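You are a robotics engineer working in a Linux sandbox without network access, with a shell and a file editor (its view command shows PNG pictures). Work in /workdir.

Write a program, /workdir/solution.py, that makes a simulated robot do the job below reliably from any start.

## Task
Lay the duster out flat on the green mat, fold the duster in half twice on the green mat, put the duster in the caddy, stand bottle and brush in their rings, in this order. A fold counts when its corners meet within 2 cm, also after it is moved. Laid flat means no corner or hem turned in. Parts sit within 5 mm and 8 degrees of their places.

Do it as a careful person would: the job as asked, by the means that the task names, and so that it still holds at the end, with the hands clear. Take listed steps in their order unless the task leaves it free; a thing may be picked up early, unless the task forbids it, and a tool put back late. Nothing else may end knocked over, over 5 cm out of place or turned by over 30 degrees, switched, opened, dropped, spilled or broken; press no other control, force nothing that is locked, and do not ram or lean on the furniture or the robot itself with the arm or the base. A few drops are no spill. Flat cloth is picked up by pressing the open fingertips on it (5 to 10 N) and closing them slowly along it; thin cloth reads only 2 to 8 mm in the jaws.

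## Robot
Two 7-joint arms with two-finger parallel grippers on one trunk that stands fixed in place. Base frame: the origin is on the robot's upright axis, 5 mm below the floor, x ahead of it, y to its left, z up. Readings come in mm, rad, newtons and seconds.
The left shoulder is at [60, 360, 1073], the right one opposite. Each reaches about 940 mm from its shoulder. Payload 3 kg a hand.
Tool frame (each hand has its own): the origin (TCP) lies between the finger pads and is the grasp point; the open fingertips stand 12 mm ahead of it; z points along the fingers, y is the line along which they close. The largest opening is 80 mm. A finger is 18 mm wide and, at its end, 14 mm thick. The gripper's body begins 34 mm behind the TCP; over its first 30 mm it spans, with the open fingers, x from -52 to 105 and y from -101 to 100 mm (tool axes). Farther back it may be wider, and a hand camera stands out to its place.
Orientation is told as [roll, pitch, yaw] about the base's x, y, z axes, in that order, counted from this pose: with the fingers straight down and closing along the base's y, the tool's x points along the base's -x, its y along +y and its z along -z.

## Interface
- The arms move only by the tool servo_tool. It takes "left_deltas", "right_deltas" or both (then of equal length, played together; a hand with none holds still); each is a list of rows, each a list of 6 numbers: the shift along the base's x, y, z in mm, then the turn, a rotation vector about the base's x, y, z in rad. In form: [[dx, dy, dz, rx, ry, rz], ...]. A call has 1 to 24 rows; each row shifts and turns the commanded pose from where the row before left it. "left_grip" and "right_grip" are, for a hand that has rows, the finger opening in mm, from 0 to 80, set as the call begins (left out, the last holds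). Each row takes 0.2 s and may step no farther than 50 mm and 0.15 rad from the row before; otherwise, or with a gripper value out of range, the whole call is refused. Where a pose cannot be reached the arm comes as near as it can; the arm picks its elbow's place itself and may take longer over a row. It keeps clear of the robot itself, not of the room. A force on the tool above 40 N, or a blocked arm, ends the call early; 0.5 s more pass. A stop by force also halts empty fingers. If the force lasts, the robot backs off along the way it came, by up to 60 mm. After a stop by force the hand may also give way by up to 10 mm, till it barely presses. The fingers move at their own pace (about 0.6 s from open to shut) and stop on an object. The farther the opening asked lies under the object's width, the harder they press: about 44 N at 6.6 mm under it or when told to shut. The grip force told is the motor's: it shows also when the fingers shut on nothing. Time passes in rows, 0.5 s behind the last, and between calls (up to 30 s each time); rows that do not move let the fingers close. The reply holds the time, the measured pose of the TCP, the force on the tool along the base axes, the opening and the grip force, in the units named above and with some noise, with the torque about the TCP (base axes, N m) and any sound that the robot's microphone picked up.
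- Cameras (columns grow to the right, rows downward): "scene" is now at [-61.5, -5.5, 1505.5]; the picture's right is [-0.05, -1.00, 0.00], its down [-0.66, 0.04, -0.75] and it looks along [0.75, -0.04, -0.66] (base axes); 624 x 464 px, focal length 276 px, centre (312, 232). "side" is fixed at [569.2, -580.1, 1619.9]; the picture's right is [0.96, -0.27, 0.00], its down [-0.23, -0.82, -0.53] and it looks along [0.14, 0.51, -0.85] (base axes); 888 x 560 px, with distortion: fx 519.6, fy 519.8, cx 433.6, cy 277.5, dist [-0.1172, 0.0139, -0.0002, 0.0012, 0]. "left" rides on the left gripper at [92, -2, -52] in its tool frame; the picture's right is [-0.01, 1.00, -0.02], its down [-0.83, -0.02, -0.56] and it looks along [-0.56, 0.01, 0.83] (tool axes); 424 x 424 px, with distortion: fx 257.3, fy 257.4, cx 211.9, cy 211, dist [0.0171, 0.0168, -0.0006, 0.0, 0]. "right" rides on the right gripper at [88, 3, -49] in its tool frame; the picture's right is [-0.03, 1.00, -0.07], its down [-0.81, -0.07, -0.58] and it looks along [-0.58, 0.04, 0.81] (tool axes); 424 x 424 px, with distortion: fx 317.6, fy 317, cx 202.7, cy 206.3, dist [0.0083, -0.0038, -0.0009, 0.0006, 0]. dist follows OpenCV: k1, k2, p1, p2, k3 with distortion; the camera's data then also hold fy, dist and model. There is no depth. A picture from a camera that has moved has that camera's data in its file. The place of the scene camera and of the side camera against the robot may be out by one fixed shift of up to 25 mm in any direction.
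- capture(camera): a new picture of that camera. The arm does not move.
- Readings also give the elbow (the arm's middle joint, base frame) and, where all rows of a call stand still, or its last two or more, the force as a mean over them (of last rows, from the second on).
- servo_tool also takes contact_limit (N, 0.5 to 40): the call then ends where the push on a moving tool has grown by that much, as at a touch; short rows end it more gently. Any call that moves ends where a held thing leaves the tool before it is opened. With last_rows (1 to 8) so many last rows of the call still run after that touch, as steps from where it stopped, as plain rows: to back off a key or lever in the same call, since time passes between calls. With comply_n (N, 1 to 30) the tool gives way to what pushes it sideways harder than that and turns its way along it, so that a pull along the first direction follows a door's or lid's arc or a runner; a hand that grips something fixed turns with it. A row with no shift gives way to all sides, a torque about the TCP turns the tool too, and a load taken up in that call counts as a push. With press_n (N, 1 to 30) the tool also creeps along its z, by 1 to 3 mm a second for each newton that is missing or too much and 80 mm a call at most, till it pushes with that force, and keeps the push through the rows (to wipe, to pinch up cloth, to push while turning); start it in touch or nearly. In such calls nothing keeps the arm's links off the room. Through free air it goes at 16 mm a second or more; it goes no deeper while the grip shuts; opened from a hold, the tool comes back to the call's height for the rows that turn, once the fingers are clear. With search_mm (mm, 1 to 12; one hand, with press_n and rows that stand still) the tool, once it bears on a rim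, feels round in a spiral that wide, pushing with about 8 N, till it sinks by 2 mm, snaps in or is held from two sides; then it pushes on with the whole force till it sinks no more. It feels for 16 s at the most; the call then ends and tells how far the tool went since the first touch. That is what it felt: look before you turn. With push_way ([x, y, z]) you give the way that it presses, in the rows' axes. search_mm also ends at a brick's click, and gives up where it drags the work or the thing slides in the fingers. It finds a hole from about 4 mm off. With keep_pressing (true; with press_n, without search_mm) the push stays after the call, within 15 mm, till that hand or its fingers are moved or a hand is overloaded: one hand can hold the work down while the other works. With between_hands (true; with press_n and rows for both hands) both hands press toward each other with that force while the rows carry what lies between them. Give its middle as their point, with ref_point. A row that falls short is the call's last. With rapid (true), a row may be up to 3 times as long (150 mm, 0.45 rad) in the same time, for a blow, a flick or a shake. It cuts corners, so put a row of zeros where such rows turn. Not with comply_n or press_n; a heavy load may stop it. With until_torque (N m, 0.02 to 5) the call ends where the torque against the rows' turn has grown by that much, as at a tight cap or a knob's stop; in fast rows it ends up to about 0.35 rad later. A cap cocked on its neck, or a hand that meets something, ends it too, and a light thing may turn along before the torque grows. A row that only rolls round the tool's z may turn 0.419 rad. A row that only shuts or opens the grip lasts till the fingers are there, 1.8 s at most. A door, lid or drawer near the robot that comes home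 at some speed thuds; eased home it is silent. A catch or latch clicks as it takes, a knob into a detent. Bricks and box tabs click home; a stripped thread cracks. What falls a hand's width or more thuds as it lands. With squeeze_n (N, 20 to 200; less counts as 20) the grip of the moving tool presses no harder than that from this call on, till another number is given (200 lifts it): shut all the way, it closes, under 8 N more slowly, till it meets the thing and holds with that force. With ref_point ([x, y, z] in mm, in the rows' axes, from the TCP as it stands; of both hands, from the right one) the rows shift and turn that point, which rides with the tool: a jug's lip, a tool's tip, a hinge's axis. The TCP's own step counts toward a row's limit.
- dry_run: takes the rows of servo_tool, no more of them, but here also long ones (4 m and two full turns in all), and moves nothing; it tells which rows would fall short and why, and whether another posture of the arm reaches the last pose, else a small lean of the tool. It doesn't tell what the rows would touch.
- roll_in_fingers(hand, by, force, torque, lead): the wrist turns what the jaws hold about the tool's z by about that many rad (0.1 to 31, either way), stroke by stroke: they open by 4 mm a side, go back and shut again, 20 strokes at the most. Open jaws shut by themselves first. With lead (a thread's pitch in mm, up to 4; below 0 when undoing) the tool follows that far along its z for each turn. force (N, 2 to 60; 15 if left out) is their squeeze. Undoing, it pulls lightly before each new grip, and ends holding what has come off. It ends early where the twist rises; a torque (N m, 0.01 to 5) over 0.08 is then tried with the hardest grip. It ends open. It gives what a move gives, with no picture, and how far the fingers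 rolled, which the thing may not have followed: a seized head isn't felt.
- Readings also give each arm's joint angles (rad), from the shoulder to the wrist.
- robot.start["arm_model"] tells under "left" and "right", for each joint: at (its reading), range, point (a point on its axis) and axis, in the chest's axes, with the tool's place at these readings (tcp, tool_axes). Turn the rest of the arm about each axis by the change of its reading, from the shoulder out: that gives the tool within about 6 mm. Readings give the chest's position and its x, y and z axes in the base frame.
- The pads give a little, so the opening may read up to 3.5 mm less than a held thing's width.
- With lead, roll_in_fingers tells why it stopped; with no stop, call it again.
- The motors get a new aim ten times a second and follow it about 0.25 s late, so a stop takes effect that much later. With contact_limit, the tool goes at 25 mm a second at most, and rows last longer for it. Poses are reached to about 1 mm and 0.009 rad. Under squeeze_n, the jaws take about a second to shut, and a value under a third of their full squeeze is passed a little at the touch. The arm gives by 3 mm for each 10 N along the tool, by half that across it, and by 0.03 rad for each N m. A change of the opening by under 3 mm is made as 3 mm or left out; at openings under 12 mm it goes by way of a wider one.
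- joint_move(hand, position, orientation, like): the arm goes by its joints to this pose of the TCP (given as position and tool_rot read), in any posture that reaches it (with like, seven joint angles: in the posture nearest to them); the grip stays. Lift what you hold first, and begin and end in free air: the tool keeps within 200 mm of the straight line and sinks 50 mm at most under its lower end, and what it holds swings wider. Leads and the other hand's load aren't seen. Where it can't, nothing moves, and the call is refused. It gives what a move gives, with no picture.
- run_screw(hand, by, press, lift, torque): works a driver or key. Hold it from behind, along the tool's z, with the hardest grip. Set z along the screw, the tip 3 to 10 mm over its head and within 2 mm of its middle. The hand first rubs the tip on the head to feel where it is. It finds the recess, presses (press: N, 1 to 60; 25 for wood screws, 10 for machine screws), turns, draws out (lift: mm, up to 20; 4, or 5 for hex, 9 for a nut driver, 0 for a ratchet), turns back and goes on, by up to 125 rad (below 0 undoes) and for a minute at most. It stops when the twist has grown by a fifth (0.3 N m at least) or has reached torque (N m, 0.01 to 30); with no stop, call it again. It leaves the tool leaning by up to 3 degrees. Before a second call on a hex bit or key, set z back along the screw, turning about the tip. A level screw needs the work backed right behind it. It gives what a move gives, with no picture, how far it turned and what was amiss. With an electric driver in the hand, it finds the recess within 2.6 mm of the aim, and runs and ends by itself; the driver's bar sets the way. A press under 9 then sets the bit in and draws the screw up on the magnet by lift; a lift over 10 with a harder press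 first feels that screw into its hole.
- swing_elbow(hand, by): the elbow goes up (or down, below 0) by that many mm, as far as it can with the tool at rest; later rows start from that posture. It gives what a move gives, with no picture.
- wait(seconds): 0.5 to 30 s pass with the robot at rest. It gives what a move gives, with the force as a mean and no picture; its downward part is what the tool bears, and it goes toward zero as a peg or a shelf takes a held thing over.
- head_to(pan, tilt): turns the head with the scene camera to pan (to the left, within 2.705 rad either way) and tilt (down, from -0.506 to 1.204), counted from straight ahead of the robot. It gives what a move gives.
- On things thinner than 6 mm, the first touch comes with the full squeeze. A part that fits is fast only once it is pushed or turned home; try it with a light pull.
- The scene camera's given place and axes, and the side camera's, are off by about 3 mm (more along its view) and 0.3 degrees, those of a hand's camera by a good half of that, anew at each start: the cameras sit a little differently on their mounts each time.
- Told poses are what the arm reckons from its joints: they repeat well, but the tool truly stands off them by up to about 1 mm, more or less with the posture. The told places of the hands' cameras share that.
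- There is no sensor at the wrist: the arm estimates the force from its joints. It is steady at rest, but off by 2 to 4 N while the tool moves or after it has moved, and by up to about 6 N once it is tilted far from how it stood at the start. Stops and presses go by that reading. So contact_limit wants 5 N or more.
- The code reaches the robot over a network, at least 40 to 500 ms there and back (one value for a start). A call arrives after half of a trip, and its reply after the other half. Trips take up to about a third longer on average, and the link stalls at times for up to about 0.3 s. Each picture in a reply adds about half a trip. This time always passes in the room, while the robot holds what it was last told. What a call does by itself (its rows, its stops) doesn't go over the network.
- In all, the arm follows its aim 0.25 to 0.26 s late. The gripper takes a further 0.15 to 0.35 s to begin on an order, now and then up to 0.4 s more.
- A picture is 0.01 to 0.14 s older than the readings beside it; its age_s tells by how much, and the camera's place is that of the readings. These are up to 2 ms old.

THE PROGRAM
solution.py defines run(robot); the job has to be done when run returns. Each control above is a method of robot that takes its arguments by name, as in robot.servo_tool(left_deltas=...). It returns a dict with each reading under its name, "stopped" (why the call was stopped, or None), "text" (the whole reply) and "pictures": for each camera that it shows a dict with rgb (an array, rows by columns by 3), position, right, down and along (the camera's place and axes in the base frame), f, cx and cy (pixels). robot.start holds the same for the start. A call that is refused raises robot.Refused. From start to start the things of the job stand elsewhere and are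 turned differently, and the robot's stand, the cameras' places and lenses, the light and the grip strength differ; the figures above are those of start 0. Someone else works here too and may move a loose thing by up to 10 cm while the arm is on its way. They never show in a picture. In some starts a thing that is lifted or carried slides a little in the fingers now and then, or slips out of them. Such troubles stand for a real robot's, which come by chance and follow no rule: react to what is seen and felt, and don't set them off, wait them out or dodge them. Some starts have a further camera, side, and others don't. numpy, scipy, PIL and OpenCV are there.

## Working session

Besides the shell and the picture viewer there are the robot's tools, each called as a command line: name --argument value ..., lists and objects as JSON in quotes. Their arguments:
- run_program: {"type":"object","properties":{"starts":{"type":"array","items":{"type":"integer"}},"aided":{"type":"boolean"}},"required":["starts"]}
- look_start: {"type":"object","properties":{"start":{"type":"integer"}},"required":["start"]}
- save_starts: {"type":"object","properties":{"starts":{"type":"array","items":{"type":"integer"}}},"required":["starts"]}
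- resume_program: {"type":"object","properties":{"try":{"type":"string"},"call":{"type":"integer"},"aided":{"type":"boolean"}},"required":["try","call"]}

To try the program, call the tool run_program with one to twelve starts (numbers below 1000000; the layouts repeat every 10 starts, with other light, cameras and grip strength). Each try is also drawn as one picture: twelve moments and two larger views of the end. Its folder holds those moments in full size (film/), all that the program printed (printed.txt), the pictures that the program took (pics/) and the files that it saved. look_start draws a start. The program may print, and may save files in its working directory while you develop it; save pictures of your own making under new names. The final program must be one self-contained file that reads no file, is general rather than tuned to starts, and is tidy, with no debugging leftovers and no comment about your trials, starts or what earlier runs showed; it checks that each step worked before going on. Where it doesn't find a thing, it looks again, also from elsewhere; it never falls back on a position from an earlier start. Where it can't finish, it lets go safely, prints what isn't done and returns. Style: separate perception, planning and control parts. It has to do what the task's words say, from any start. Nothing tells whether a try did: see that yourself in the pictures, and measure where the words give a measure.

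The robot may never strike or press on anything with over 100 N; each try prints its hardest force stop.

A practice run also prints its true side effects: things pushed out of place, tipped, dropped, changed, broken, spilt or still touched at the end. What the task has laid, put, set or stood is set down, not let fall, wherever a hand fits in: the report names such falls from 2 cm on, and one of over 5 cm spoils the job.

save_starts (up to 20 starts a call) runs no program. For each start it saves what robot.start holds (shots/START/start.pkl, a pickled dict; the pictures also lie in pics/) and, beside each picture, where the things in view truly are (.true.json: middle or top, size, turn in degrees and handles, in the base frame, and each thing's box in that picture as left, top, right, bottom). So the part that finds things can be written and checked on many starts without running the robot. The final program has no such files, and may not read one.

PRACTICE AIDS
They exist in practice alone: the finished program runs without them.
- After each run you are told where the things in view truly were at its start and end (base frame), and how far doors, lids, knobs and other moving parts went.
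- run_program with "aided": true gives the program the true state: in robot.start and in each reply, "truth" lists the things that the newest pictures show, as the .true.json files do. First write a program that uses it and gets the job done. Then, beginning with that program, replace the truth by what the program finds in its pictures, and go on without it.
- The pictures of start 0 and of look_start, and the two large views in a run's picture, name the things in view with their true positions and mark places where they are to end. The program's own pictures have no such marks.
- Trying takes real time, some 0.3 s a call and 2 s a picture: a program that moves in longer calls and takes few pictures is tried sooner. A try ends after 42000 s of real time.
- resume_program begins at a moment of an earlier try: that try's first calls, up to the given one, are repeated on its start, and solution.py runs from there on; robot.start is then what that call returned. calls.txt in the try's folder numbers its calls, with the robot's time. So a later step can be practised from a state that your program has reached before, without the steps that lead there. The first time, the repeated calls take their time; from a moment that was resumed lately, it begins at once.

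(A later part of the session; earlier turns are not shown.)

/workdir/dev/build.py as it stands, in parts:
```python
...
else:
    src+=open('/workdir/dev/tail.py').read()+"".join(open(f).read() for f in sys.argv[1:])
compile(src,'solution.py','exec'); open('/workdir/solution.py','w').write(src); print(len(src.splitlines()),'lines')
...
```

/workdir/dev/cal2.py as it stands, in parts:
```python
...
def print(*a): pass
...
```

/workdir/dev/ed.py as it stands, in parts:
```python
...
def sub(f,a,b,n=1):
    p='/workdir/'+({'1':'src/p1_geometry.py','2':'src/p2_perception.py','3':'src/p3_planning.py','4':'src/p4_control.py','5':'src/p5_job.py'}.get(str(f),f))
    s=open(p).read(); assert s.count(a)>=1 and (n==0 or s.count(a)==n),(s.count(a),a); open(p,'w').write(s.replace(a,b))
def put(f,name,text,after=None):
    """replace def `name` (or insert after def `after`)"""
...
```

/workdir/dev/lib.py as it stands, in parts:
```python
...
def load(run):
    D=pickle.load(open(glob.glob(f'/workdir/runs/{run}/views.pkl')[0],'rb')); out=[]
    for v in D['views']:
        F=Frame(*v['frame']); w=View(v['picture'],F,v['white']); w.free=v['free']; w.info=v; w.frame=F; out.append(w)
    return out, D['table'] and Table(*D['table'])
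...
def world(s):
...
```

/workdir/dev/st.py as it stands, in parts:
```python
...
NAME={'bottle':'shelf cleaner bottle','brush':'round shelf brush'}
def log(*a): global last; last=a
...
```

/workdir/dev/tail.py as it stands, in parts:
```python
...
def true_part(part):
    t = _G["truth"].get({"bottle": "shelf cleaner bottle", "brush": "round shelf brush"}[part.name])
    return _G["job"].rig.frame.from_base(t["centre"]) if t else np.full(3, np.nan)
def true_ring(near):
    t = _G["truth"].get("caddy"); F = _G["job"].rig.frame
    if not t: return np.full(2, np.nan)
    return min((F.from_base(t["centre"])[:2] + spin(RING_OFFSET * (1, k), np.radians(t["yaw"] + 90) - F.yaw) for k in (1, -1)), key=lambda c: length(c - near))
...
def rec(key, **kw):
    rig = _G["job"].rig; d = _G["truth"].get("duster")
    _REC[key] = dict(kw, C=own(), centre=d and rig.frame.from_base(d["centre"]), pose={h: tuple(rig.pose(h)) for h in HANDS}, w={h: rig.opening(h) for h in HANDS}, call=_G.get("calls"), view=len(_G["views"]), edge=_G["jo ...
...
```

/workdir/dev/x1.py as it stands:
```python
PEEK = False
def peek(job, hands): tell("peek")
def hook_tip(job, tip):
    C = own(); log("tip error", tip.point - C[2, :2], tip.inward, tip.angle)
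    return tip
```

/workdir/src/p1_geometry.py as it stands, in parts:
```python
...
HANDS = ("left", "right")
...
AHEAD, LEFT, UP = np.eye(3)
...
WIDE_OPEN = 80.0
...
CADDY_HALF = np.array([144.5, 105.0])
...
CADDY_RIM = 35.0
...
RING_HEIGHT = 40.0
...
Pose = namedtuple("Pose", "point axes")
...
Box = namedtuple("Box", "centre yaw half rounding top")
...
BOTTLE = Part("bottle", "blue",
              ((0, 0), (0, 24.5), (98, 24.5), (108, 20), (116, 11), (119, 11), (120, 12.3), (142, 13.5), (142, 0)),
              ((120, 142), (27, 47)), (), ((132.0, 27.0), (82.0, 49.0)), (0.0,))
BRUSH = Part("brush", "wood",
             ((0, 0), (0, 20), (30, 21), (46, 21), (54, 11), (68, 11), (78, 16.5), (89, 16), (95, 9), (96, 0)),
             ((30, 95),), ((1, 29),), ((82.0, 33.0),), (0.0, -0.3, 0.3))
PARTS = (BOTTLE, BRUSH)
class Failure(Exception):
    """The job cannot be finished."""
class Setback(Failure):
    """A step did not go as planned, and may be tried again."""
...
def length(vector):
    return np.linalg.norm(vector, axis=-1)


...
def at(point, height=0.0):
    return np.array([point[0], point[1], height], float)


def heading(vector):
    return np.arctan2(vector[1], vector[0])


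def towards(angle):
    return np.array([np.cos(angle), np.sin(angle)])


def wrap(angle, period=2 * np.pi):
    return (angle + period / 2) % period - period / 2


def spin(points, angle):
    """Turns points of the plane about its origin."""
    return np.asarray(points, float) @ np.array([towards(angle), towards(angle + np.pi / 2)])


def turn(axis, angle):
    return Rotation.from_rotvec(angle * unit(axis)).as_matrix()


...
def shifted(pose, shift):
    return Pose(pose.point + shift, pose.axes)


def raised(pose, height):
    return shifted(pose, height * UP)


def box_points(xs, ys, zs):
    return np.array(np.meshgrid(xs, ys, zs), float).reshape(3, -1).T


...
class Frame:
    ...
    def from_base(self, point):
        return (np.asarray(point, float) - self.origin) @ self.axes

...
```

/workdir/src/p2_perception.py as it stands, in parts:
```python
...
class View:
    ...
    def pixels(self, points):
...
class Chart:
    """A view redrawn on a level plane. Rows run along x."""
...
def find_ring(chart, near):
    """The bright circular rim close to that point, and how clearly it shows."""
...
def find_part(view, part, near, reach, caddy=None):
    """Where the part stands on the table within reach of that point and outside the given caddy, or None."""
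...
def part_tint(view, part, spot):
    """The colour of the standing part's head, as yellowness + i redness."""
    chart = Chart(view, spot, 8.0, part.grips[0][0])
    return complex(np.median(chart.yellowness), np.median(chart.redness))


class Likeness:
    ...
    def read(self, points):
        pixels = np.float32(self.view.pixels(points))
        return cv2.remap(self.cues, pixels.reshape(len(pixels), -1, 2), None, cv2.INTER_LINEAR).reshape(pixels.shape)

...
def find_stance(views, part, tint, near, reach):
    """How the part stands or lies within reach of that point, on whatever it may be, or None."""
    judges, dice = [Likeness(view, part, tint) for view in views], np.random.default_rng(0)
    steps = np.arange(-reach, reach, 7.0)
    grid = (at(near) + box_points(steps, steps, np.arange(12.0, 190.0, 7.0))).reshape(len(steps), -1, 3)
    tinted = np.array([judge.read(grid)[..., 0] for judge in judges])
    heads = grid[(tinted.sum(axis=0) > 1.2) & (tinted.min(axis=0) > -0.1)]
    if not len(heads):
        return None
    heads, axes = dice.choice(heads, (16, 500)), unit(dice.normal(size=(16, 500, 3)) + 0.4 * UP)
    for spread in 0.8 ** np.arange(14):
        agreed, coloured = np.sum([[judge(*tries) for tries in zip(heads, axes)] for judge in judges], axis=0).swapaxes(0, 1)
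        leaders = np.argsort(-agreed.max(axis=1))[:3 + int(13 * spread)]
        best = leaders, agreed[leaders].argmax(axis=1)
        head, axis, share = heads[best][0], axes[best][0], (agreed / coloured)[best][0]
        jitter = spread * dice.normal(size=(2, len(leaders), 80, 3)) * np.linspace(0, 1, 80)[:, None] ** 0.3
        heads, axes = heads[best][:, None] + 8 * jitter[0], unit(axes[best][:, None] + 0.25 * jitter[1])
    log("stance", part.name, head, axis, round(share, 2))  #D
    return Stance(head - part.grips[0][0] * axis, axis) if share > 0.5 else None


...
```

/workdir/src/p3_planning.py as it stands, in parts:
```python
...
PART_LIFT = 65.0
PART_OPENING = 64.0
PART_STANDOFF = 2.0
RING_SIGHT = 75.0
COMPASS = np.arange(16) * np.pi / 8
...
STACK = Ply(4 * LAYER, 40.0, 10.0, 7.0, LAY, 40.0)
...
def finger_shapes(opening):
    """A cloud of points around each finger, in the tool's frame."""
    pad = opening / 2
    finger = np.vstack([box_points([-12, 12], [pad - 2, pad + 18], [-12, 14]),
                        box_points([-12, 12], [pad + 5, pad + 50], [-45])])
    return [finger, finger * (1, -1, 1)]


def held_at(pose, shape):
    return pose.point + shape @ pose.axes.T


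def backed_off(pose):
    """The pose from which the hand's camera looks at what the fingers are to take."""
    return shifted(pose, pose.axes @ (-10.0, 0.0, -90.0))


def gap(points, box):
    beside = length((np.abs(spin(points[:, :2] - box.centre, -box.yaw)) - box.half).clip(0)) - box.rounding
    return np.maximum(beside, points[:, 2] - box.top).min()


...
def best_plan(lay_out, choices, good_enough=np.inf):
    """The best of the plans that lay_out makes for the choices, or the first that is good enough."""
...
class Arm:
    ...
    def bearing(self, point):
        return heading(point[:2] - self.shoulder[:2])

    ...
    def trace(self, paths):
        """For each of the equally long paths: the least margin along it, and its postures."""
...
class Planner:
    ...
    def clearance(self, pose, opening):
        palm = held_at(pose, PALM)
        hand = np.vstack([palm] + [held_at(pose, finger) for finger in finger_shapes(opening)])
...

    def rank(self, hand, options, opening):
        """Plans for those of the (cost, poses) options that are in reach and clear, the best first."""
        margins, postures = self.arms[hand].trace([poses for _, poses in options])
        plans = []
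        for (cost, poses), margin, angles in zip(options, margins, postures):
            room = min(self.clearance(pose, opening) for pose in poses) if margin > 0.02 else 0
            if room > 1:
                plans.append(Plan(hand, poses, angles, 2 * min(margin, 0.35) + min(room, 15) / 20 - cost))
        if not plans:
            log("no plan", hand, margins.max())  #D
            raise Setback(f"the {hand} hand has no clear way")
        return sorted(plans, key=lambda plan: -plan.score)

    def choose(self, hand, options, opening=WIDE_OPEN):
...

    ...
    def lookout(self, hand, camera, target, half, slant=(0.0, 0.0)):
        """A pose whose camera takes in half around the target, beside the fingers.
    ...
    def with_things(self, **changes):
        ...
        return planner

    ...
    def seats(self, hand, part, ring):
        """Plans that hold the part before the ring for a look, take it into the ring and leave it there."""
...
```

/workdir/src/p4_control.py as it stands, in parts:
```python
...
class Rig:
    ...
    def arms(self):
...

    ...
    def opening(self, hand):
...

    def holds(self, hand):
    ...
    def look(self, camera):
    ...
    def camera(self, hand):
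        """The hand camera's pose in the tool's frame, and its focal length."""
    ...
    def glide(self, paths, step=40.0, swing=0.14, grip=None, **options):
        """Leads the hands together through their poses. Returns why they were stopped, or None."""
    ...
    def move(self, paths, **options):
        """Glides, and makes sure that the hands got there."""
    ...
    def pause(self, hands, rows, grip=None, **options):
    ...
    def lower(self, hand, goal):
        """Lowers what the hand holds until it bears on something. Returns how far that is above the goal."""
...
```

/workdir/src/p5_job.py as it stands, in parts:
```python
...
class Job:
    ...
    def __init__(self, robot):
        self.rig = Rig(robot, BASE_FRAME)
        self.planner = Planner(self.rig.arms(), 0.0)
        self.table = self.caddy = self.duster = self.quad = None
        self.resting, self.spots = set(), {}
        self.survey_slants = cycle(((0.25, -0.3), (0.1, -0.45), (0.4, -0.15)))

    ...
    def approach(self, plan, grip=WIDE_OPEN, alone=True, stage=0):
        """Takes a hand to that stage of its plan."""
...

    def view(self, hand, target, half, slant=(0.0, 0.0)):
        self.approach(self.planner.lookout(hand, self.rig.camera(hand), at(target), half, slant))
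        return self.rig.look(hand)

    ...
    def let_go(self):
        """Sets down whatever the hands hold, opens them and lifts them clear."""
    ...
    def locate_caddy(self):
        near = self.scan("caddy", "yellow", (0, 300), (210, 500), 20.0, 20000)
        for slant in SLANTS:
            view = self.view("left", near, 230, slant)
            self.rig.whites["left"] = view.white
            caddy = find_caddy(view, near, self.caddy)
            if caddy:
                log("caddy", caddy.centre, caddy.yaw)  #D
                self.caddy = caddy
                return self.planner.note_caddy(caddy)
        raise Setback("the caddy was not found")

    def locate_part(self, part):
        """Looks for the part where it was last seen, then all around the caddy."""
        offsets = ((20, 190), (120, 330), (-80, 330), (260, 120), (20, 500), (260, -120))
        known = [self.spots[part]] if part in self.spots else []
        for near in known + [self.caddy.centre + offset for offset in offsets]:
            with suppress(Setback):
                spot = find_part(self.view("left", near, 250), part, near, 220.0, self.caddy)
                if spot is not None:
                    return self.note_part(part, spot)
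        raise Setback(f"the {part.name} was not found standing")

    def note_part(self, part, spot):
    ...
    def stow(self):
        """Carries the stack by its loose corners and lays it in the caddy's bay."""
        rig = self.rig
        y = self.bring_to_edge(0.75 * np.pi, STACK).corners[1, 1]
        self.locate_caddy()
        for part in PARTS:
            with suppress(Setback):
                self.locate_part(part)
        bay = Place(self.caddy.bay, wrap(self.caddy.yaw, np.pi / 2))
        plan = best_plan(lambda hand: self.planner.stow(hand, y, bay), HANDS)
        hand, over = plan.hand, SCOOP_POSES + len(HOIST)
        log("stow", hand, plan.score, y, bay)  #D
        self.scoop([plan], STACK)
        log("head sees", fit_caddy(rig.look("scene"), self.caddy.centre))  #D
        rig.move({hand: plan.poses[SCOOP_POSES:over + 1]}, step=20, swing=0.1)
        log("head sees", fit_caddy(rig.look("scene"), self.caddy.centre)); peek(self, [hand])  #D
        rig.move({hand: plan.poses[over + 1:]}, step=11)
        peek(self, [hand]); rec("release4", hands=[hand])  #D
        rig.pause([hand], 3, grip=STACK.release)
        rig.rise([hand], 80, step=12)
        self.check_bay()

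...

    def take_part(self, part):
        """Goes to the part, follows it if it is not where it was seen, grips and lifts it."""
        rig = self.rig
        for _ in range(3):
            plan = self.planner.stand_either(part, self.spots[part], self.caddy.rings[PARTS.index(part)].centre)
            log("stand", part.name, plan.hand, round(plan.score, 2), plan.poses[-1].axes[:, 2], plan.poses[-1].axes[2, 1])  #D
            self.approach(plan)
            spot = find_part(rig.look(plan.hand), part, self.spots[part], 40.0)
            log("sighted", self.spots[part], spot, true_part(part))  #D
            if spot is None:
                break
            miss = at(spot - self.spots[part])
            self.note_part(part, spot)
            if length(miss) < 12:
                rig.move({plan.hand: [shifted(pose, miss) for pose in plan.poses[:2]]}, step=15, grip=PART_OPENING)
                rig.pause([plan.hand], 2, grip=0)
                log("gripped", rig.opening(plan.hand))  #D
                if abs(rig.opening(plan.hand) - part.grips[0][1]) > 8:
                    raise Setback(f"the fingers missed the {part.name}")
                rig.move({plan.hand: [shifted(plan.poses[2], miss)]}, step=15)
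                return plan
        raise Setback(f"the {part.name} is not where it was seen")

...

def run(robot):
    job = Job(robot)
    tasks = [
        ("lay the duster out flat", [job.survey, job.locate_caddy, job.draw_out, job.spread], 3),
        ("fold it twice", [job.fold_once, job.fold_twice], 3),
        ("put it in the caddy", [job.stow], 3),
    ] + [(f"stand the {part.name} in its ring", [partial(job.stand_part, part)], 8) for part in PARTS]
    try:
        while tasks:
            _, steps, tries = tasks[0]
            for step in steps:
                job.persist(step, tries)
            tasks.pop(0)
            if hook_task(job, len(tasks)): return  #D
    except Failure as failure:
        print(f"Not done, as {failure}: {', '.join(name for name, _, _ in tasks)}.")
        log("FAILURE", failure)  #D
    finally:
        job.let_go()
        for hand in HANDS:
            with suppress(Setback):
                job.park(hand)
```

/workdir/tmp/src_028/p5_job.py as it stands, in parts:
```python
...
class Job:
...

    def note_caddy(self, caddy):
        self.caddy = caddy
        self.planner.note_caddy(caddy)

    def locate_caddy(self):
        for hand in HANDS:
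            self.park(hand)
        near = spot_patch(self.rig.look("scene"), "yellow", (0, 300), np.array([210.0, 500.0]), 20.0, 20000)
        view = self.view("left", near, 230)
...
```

View /workdir/tmp/m.png

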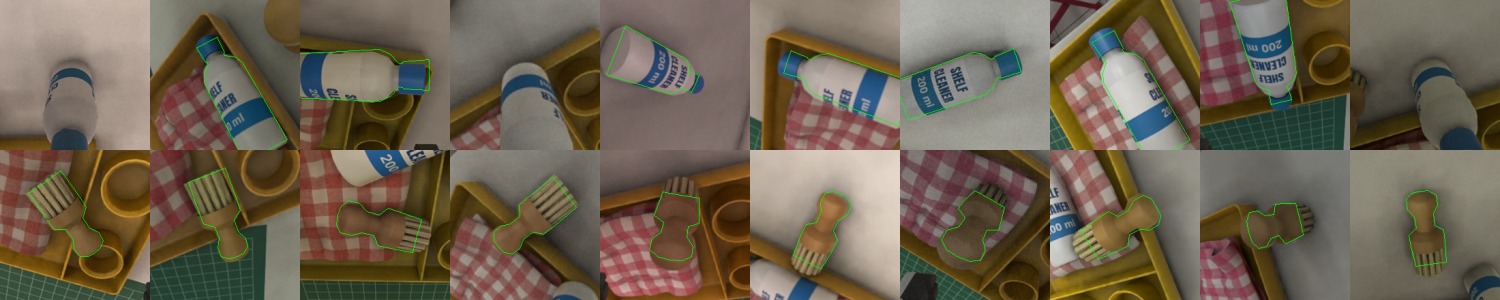

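```bash
cd /workdir && cat > tmp/e.py <<'E'
exec(open('/workdir/dev/ed.py').read())
sub(2,"if share > 0.5 else None","if share > 0.33 else None")
sub(3,'''    finger = np.vstack([box_points([-12, 12], [pad - 2, pad + 18], [-12, 14]),
                        box_points([-12, 12], [pad + 5, pad + 50], [-45])])''','''    finger = np.vstack([box_points([-11, 0, 11], [pad - 2, pad + 8, pad + 17], [-12, 13]),
                        box_points([-12, 12], [pad + 5, pad + 50], [-45])])''')
put(3,'note_caddy','''
    def note_caddy(self, caddy):
        """The caddy is three walls, a block that holds the rings, and the room for the duster."""
        far, side = CADDY_HALF - 3
        pieces = (((-far, 0), (0, side)), ((0, side), (far, 0)), ((0, -side), (far, 0)), ((far - 39, 0), (39, side)))
        self.things["caddy"] = [Box(caddy.centre + spin(offset, caddy.yaw), caddy.yaw, half, 5.0, CADDY_RIM)
                                for offset, half in pieces] + [Box(caddy.bay, caddy.yaw, 75.0, 5.0, STACK.height)]
''')
put(3,'stand','''
    def room_for_part(self, points):
        """For each thing: how far it is from the points on the table, and its top."""
        return [(gap(points, box._replace(top=np.inf)), box.top) for thing in self.things.values() for box in thing]

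    def carry_height(self, start, goal):
        """How high a part's foot has to be on the way between the two spots."""
        rooms = self.room_for_part(np.linspace(at(start), at(goal), 16))
        return max([PART_LIFT] + [top + 20 for room, top in rooms if room < 36])

    def stand(self, hand, part, spot, ring):
        """A look at the part, its grip and its lift, the way over whatever stands between, and then a seat."""
        options = []
        for seat, swing in product(self.seats(hand, part, ring)[:12], np.arange(-3, 4) * 0.4):
            before = seat.poses[0]
            change = wrap(self.arms[hand].bearing(spot) + swing - heading(before.axes[:, 2]))
            axes = turn(UP, change) @ before.axes
            grip = Pose(at(spot, part.grips[0][0]) - PART_STANDOFF * axes[:, 2], axes)
            extra = self.carry_height(spot, before.point) - PART_LIFT
            lifted, arrived = raised(grip, PART_LIFT + extra), raised(before, extra)
            midway = Pose((lifted.point + arrived.point) / 2, turn(UP, change / 2) @ before.axes)
            options.append((0.2 * abs(swing) + extra / 100 - seat.score,
                            [backed_off(grip), grip, lifted, midway, arrived, *seat.poses]))
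        return self.choose(hand, options, PART_OPENING)

    def fallen_grips(self, part, stance, height, width):
        """(cost, pose) of the grips at that height along a fallen part that leave room for the hand, best first."""
        grips = []
        for roll, lean in product(np.arange(20) * np.pi / 10, np.outer((1, -1), (0.5, 0.75, 1.0, 1.25, 1.5)).ravel()):
            across = turn(stance.axis, roll) @ at(towards(heading(stance.axis) - np.pi / 2))
            along = turn(across, lean) @ -stance.axis
            behind = (np.subtract(part.profile, (height, 0)) @ towards(abs(lean))).max()
            for standoff in (2, 7, 12, 16):
                pose = Pose(stance.foot + height * stance.axis - standoff * along,
                            np.c_[np.cross(across, along), across, along])
                lowest = held_at(pose, np.vstack(finger_shapes(width + FALLEN_PLAY)))[:, 2].min()
                room = min(lowest, self.clearance(pose, width + FALLEN_PLAY), 34 + standoff - behind)
                if room > 1.5:
                    grips.append((standoff / 8 - min(room, 6) / 10 + 0.5 * along[2], pose))
                    break
        return sorted(grips, key=lambda grip: grip[0])

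    def set_upright(self, hand, part, stance, grip):
        """Grips the fallen part, lifts it, turns it upright about its foot and sets it on a free spot of the table."""
        spots = [spot for spot in box_points([-90, -20], np.arange(-100, 700, 20), [0])
                 if min(self.room_for_part(spot[None]))[0] > 75]
        spot = min(spots, key=lambda spot: length(spot - stance.foot))
        carry = max(self.carry_height(stance.foot, spot) + 10, stance.foot[2] + 30)
        feet = [at(stance.foot, carry)] * 3 + list(np.linspace(at(stance.foot, carry), at(spot, carry), 3)) + [spot]
        hinge, tilt = at(towards(heading(stance.axis) - np.pi / 2)), np.arccos(stance.axis[2])
        options = []
        for (cost, pose), yaw in product(self.fallen_grips(part, stance, *grip)[:30], np.arange(-4, 5) * 0.75):
            turns = [turn(UP, yaw * min(k / 5, 1)) @ turn(hinge, tilt * min(k / 3, 1)) for k in range(len(feet))]
            way = [Pose(foot + axes @ (pose.point - stance.foot), axes @ pose.axes) for foot, axes in zip(feet, turns)]
            options.append((cost + 0.1 * abs(yaw), [withdrawn(pose), pose, *way, withdrawn(way[-1])]))
        return self.choose(hand, options, grip[1] + FALLEN_PLAY)
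''')
put(3,'stand_either','')
put(3,'withdrawn','''
def withdrawn(pose):
    return shifted(pose, 10 * UP - 60 * pose.axes[:, 2])
''',after='backed_off')
sub(3,"RING_SIGHT = 75.0","FALLEN_PLAY = 20.0\nRING_SIGHT = 75.0")
sub(3,'''        margins, postures = self.arms[hand].trace([poses for _, poses in options])
''','''        margins, postures = self.arms[hand].trace([poses for _, poses in options]) if options else ([], [])
''')
sub(3,'''            log("no plan", hand, margins.max())  #D
''','')
sub(5,'''    def view(self, hand, target, half, slant=(0.0, 0.0)):
        self.approach(self.planner.lookout(hand, self.rig.camera(hand), at(target), half, slant))''','''    def view(self, hand, target, half, slant=(0.0, 0.0), height=0.0):
        self.approach(self.planner.lookout(hand, self.rig.camera(hand), at(target, height), half, slant))''')
put(5,'locate_part','''
    def around_caddy(self):
        offsets = ((20, 190), (0, 0), (120, 330), (-80, 330), (260, 120), (0, -250), (20, 500), (260, -120))
        return list(self.caddy.centre + offsets)

    def locate_parts(self):
        """Looks all around the caddy for the parts that have not been seen yet."""
        for near in self.around_caddy():
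            missing = [part for part in PARTS if part not in self.spots]
            if not missing:
                return
            with suppress(Setback):
                view = self.view("left", near, 250)
                for part in missing:
                    spot = find_part(view, part, near, 220.0, self.caddy)
                    if spot is not None:
                        self.tints[part] = part_tint(view, part, spot)
                        self.note_part(part, spot)

    def see_part(self, part):
        """How the part stands or lies now. Looks where it was last, then all around the caddy."""
        self.locate_parts()
        places = [self.spots[part]] + self.around_caddy() if part in self.spots else []
        for _ in range(12):
            if not places:
                break
            near, views = places.pop(0), []
            for slant in (0.5, 0.0, -0.5):
                with suppress(Setback):
                    views.append(self.view("left", near, 190, (0.0, slant), 50.0))
            stance = find_stance(views, part, self.tints[part], near, 260.0) if views else None
            log("  TRUE part", near, true_part(part), true_tilt(part), stance and stance.foot + stance.axis * part.profile[-1][0] / 2 - true_part(part))  #D
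            if stance:
                self.spots[part] = (stance.foot + part.grips[0][0] / 2 * stance.axis)[:2]
                if length(self.spots[part] - near) < 70:
                    return stance
                places.insert(0, self.spots[part])
        raise Failure(f"the {part.name} was not found")
''')
sub(5,'''        self.resting, self.spots = set(), {}
''','''        self.resting, self.spots, self.tints = set(), {}, {}
''')
sub(5,'''        for part in PARTS:
            with suppress(Setback):
                self.locate_part(part)
''','''        self.locate_parts()
''')
s=open('/workdir/src/p5_job.py').read()
a=s.index('    def take_part'); b=s.index('def run(')
s=s[:a]+'''    def grip_part(self, hand, part, width):
        self.rig.pause([hand], 2, grip=0)
        log("gripped", self.rig.opening(hand))  #D
        if abs(self.rig.opening(hand) - width) > 8:
            raise Setback(f"the fingers missed the {part.name}")

    def carry_part(self, hand, part, poses):
        """Takes the part along the poses, and keeps in mind where it was last held."""
        try:
            self.rig.move({hand: poses}, step=20, swing=0.1)
        finally:
            self.note_part(part, self.rig.pose(hand).point[:2])
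        if self.rig.opening(hand) < 15:
            raise Setback(f"the {part.name} slipped out of the fingers")

    def leave_part(self, hand, clear):
        self.rig.pause([hand], 2, grip=min(WIDE_OPEN, self.rig.opening(hand) + 32))
        self.rig.move({hand: [clear]}, step=15)

    def set_upright(self, part, stance, grips):
        """Picks the part up from where it has fallen, with the first of the grips that fits, and stands it aside."""
        planner = self.planner.with_things(**{part.name: []})
        for grip, hand in product(grips, HANDS):
            with suppress(Setback):
                plan = planner.set_upright(hand, part, stance, grip)
                break
        else:
            raise Setback(f"no hand can get at the fallen {part.name}")
        log("upright", hand, grip, plan.score, plan.poses[1].axes[:, 2], plan.poses[-2].axes[2], plan.poses[-2].point)  #D
        self.approach(plan, grip=grip[1] + FALLEN_PLAY)
        self.rig.glide({hand: [plan.poses[1]]}, step=4, contact_limit=9)
        log("short by", self.rig.pose(hand).point - plan.poses[1].point)  #D
        self.grip_part(hand, part, grip[1])
        self.carry_part(hand, part, plan.poses[2:-2])
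        self.rig.look(hand); log("held", true_part(part) - plan.poses[-3].point, true_tilt(part))  #D
        self.rig.lower(hand, raised(plan.poses[-2], -8))
        self.leave_part(hand, plan.poses[-1])

    def take_part(self, part, ring):
        """Goes to the part, follows it if it is not where it was seen, and grips it. Returns the plan to the ring."""
        rig, planner = self.rig, self.planner.with_things(**{part.name: []})
        for _ in range(3):
            plan = best_plan(lambda hand: planner.stand(hand, part, self.spots[part], ring), HANDS, 2.4)
            log("stand", part.name, plan.hand, round(plan.score, 2), plan.poses[-1].axes[:, 2], plan.poses[-1].axes[2, 1])  #D
            self.approach(plan)
            spot = find_part(rig.look(plan.hand), part, self.spots[part], 40.0)
            log("sighted", self.spots[part], spot, true_part(part))  #D
            if spot is None:
                break
            miss = at(spot - self.spots[part])
            self.note_part(part, spot)
            if length(miss) < 12:
                plan.poses[:3] = [shifted(pose, miss) for pose in plan.poses[:3]]
                rig.move({plan.hand: plan.poses[:2]}, step=15, grip=PART_OPENING)
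                self.grip_part(plan.hand, part, part.grips[0][1])
                return plan
        raise Setback(f"the {part.name} is not where it was seen")

    def put_in_ring(self, part, ring):
        """Carries the standing part to its ring and stands it there, or else puts it back."""
        rig = self.rig
        hand, poses, _, _ = self.take_part(part, ring)
        self.carry_part(hand, part, poses[2:-3])
        seen, clarity = find_ring(Chart(rig.look(hand), ring, 60.0, RING_HEIGHT, cell=0.5), ring)
        log("ring", ring, seen, round(clarity, 2), rig.opening(hand), true_ring(ring), true_part(part) - rig.pose(hand).point, true_tilt(part))  #D
        over, seat, clear = (shifted(pose, at(seen.centre - ring)) for pose in poses[-3:])
        if clarity > 0.18:
            self.carry_part(hand, part, [over])
            if rig.lower(hand, seat) < 16 or not rig.holds(hand):
                log("seated", rig.pose(hand).point - seat.point, rig.opening(hand))  #D
                return self.leave_part(hand, clear)
            self.carry_part(hand, part, [over])
        self.carry_part(hand, part, poses[-4:1:-1])
        rig.lower(hand, poses[1])
        self.leave_part(hand, poses[0])
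        raise Setback(f"the {part.name} did not go into its ring")

    def stand_part(self, part):
        """Looks at the part and does what is needed next, until it is seen standing in its ring."""
        for count in range(12):
            self.locate_caddy()
            ring = self.caddy.rings[PARTS.index(part)].centre
            stance = self.see_part(part)
            self.note_part(part, self.spots[part])
            standing = stance.axis[2] > 0.95 and stance.foot[2] < 16
            if standing and length(self.spots[part] - ring) < 14:
                return self.note_part(part, ring)
            try:
                if standing and (np.abs(spin(self.spots[part] - self.caddy.centre, -self.caddy.yaw)) > CADDY_HALF).any():
                    self.put_in_ring(part, ring)
                else:
                    self.set_upright(part, stance, np.roll(part.grips, count // 3, axis=0))
            except Setback:
                log("SETBACK", traceback.format_exc().splitlines()[-1])  #D
                self.let_go()
        raise Failure(f"the {part.name} could not be got into its ring")


'''+s[b:]
s=s.replace("[partial(job.stand_part, part)], 8)","[partial(job.stand_part, part)], 3)")
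open('/workdir/src/p5_job.py','w').write(s)
sub('dev/tail.py','def true_ring(near):','''def true_tilt(part): return _G["truth"].get({"bottle": "shelf cleaner bottle", "brush": "round shelf brush"}[part.name], {}).get("tilt")
def true_ring(near):''')
E
python tmp/e.py; python dev/build.py dev/x1.py; cat > tmp/t.py <<'E'
__name__='x'; exec(open('/workdir/dev/st.py').read())
for part in PARTS:
    for s in range(80,90):
        V,T=load(f'042_start{s}'); R=pickle.load(open(f'/workdir/runs/042_start{s}/rec.pkl','rb')); n=R['drop_'+part.name]['view']
        tr=lambda v:(v.frame.from_base(v.info['truth'][NAME[part.name]]['centre']),v.info['truth'][NAME[part.name]]['tilt'])
        tint=part_tint(V[n-5],part,tr(V[n-5])[0][:2]); c,tilt=tr(V[n-1])
        st=find_stance(V[n-3:n],part,tint,c[:2]+30,250)
        if st is None: continue
        for v in V[n-3:n]:
            v.free=v.free.copy(); P=np.array([st.foot+h*st.axis+box_points([-1,1],[-1,1],[-1,1])*(r+2) for h,r in part.profile]).reshape(-1,3); cv2.fillConvexPoly(v.free,cv2.convexHull(np.int32(v.pixels(P))),0)
        last=[0]; find_stance(V[n-3:n],part,tint,c[:2]+30,250); fp=last[-1]
        P,C,parts,F=world(s%10); P=P.with_things(**{part.name:[]})
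        if part is BRUSH: P.note_part(BOTTLE,C.rings[0].centre)
        o=[]
        for g in part.grips:
          for h in HANDS:
            t=time.time()
            try:
                p=P.set_upright(h,part,st,g); so=(st.foot+g[0]*st.axis-p.poses[1].point)@p.poses[1].axes[:,2]
                o.append(f"{g[0]:.0f}{h[0]} {p.score:.1f} so{so:.0f} zrow{p.poses[1].axes[2].round(1)} set{p.poses[-2].axes[2].round(1)} {p.poses[-2].point[:2].round()} {time.time()-t:.0f}s"); break
            except Setback: o.append('-')
        print(s,part.name,f'fp{fp:.2f}',' '.join(o))
E
python tmp/t.py
```

```text
1853 lines
80 bottle fp0.00 132l 2.2 so2 zrow[ 0.5 -0.  -0.9] set[ 0.5 -0.  -0.9] [-20. 561.] 1s 82l 1.8 so2 zrow[ 1.  -0.  -0.1] set[ 1.  -0.  -0.1] [-20. 562.] 1s
81 bottle fp0.00 - - 82l -0.2 so12 zrow[ 0.7 -0.  -0.7] set[-0.8  0.  -0.5] [-23. 570.] 0s
82 bottle fp0.00 132l 2.1 so2 zrow[-0.2 -0.6 -0.8] set[-1.   0.  -0.1] [-21. 582.] 1s - -
84 bottle fp0.00 - - - -
85 bottle fp0.00 - - 82l -0.9 so16 zrow[ 0.6  0.  -0.8] set[-0.8  0.  -0.5] [-30. 568.] 0s
86 bottle fp0.00 - - - -
87 bottle fp0.00 132l 1.7 so2 zrow[ 0.6  0.  -0.8] set[-0.8 -0.  -0.5] [-20. 102.] 1s 82l 1.8 so2 zrow[-0.1  0.  -1. ] set[ 1.  -0.  -0.1] [-22.  99.] 1s
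88 bottle fp0.00 132l -0.5 so16 zrow[ 0.2  0.3 -0.9] set[-1.   0.  -0.1] [-25. 575.] 0s 82l 0.0 so12 zrow[-0.2 -0.3 -0.9] set[ 1.  -0.  -0.1] [-24. 571.] 1s
89 bottle fp0.00 132l 2.2 so2 zrow[ 0.5  0.  -0.9] set[ 0.5 -0.  -0.9] [-20. 579.] 1s 82l -0.8 so12 zrow[ 0.8  0.  -0.5] set[ 0.8 -0.  -0.5] [-30. 579.] 1s
80 brush fp0.03 - -
81 brush fp0.18 82l 0.9 so2 zrow[-0.  0. -1.] set[ 0.9  0.  -0.3] [-20. 482.] 1s
82 brush fp0.00 82l 1.7 so2 zrow[ 0.7 -0.  -0.7] set[-0.5 -0.  -0.9] [-21. 120.] 1s
83 brush fp0.00 82l 0.7 so7 zrow[ 0.2  0.  -1. ] set[-0.8  0.  -0.5] [-91. 466.] 1s
84 brush fp0.00 82l 2.2 so2 zrow[ 0.5 -0.  -0.9] set[ 0.5 -0.  -0.9] [-20. 501.] 1s
85 brush fp-0.06 82l 1.6 so2 zrow[-0.2  0.  -1. ] set[ 1.   0.  -0.1] [-22. 480.] 1s
86 brush fp0.00 82l 2.3 so2 zrow[ 0.4 -0.  -0.9] set[ 0.5 -0.  -0.9] [-21. 519.] 1s
87 brush fp-0.03 82l 0.8 so7 zrow[-0.3  0.  -1. ] set[ 0.9 -0.  -0.3] [-24. 475.] 1s
88 brush fp-0.28 82l 2.2 so2 zrow[ 0.5  0.  -0.9] set[ 0.5 -0.  -0.9] [-89. 500.] 1s
89 brush fp0.00 82l 2.1 so2 zrow[-0.3  0.  -0.9] set[ 0.9 -0.  -0.3] [-20. 498.] 1s
```

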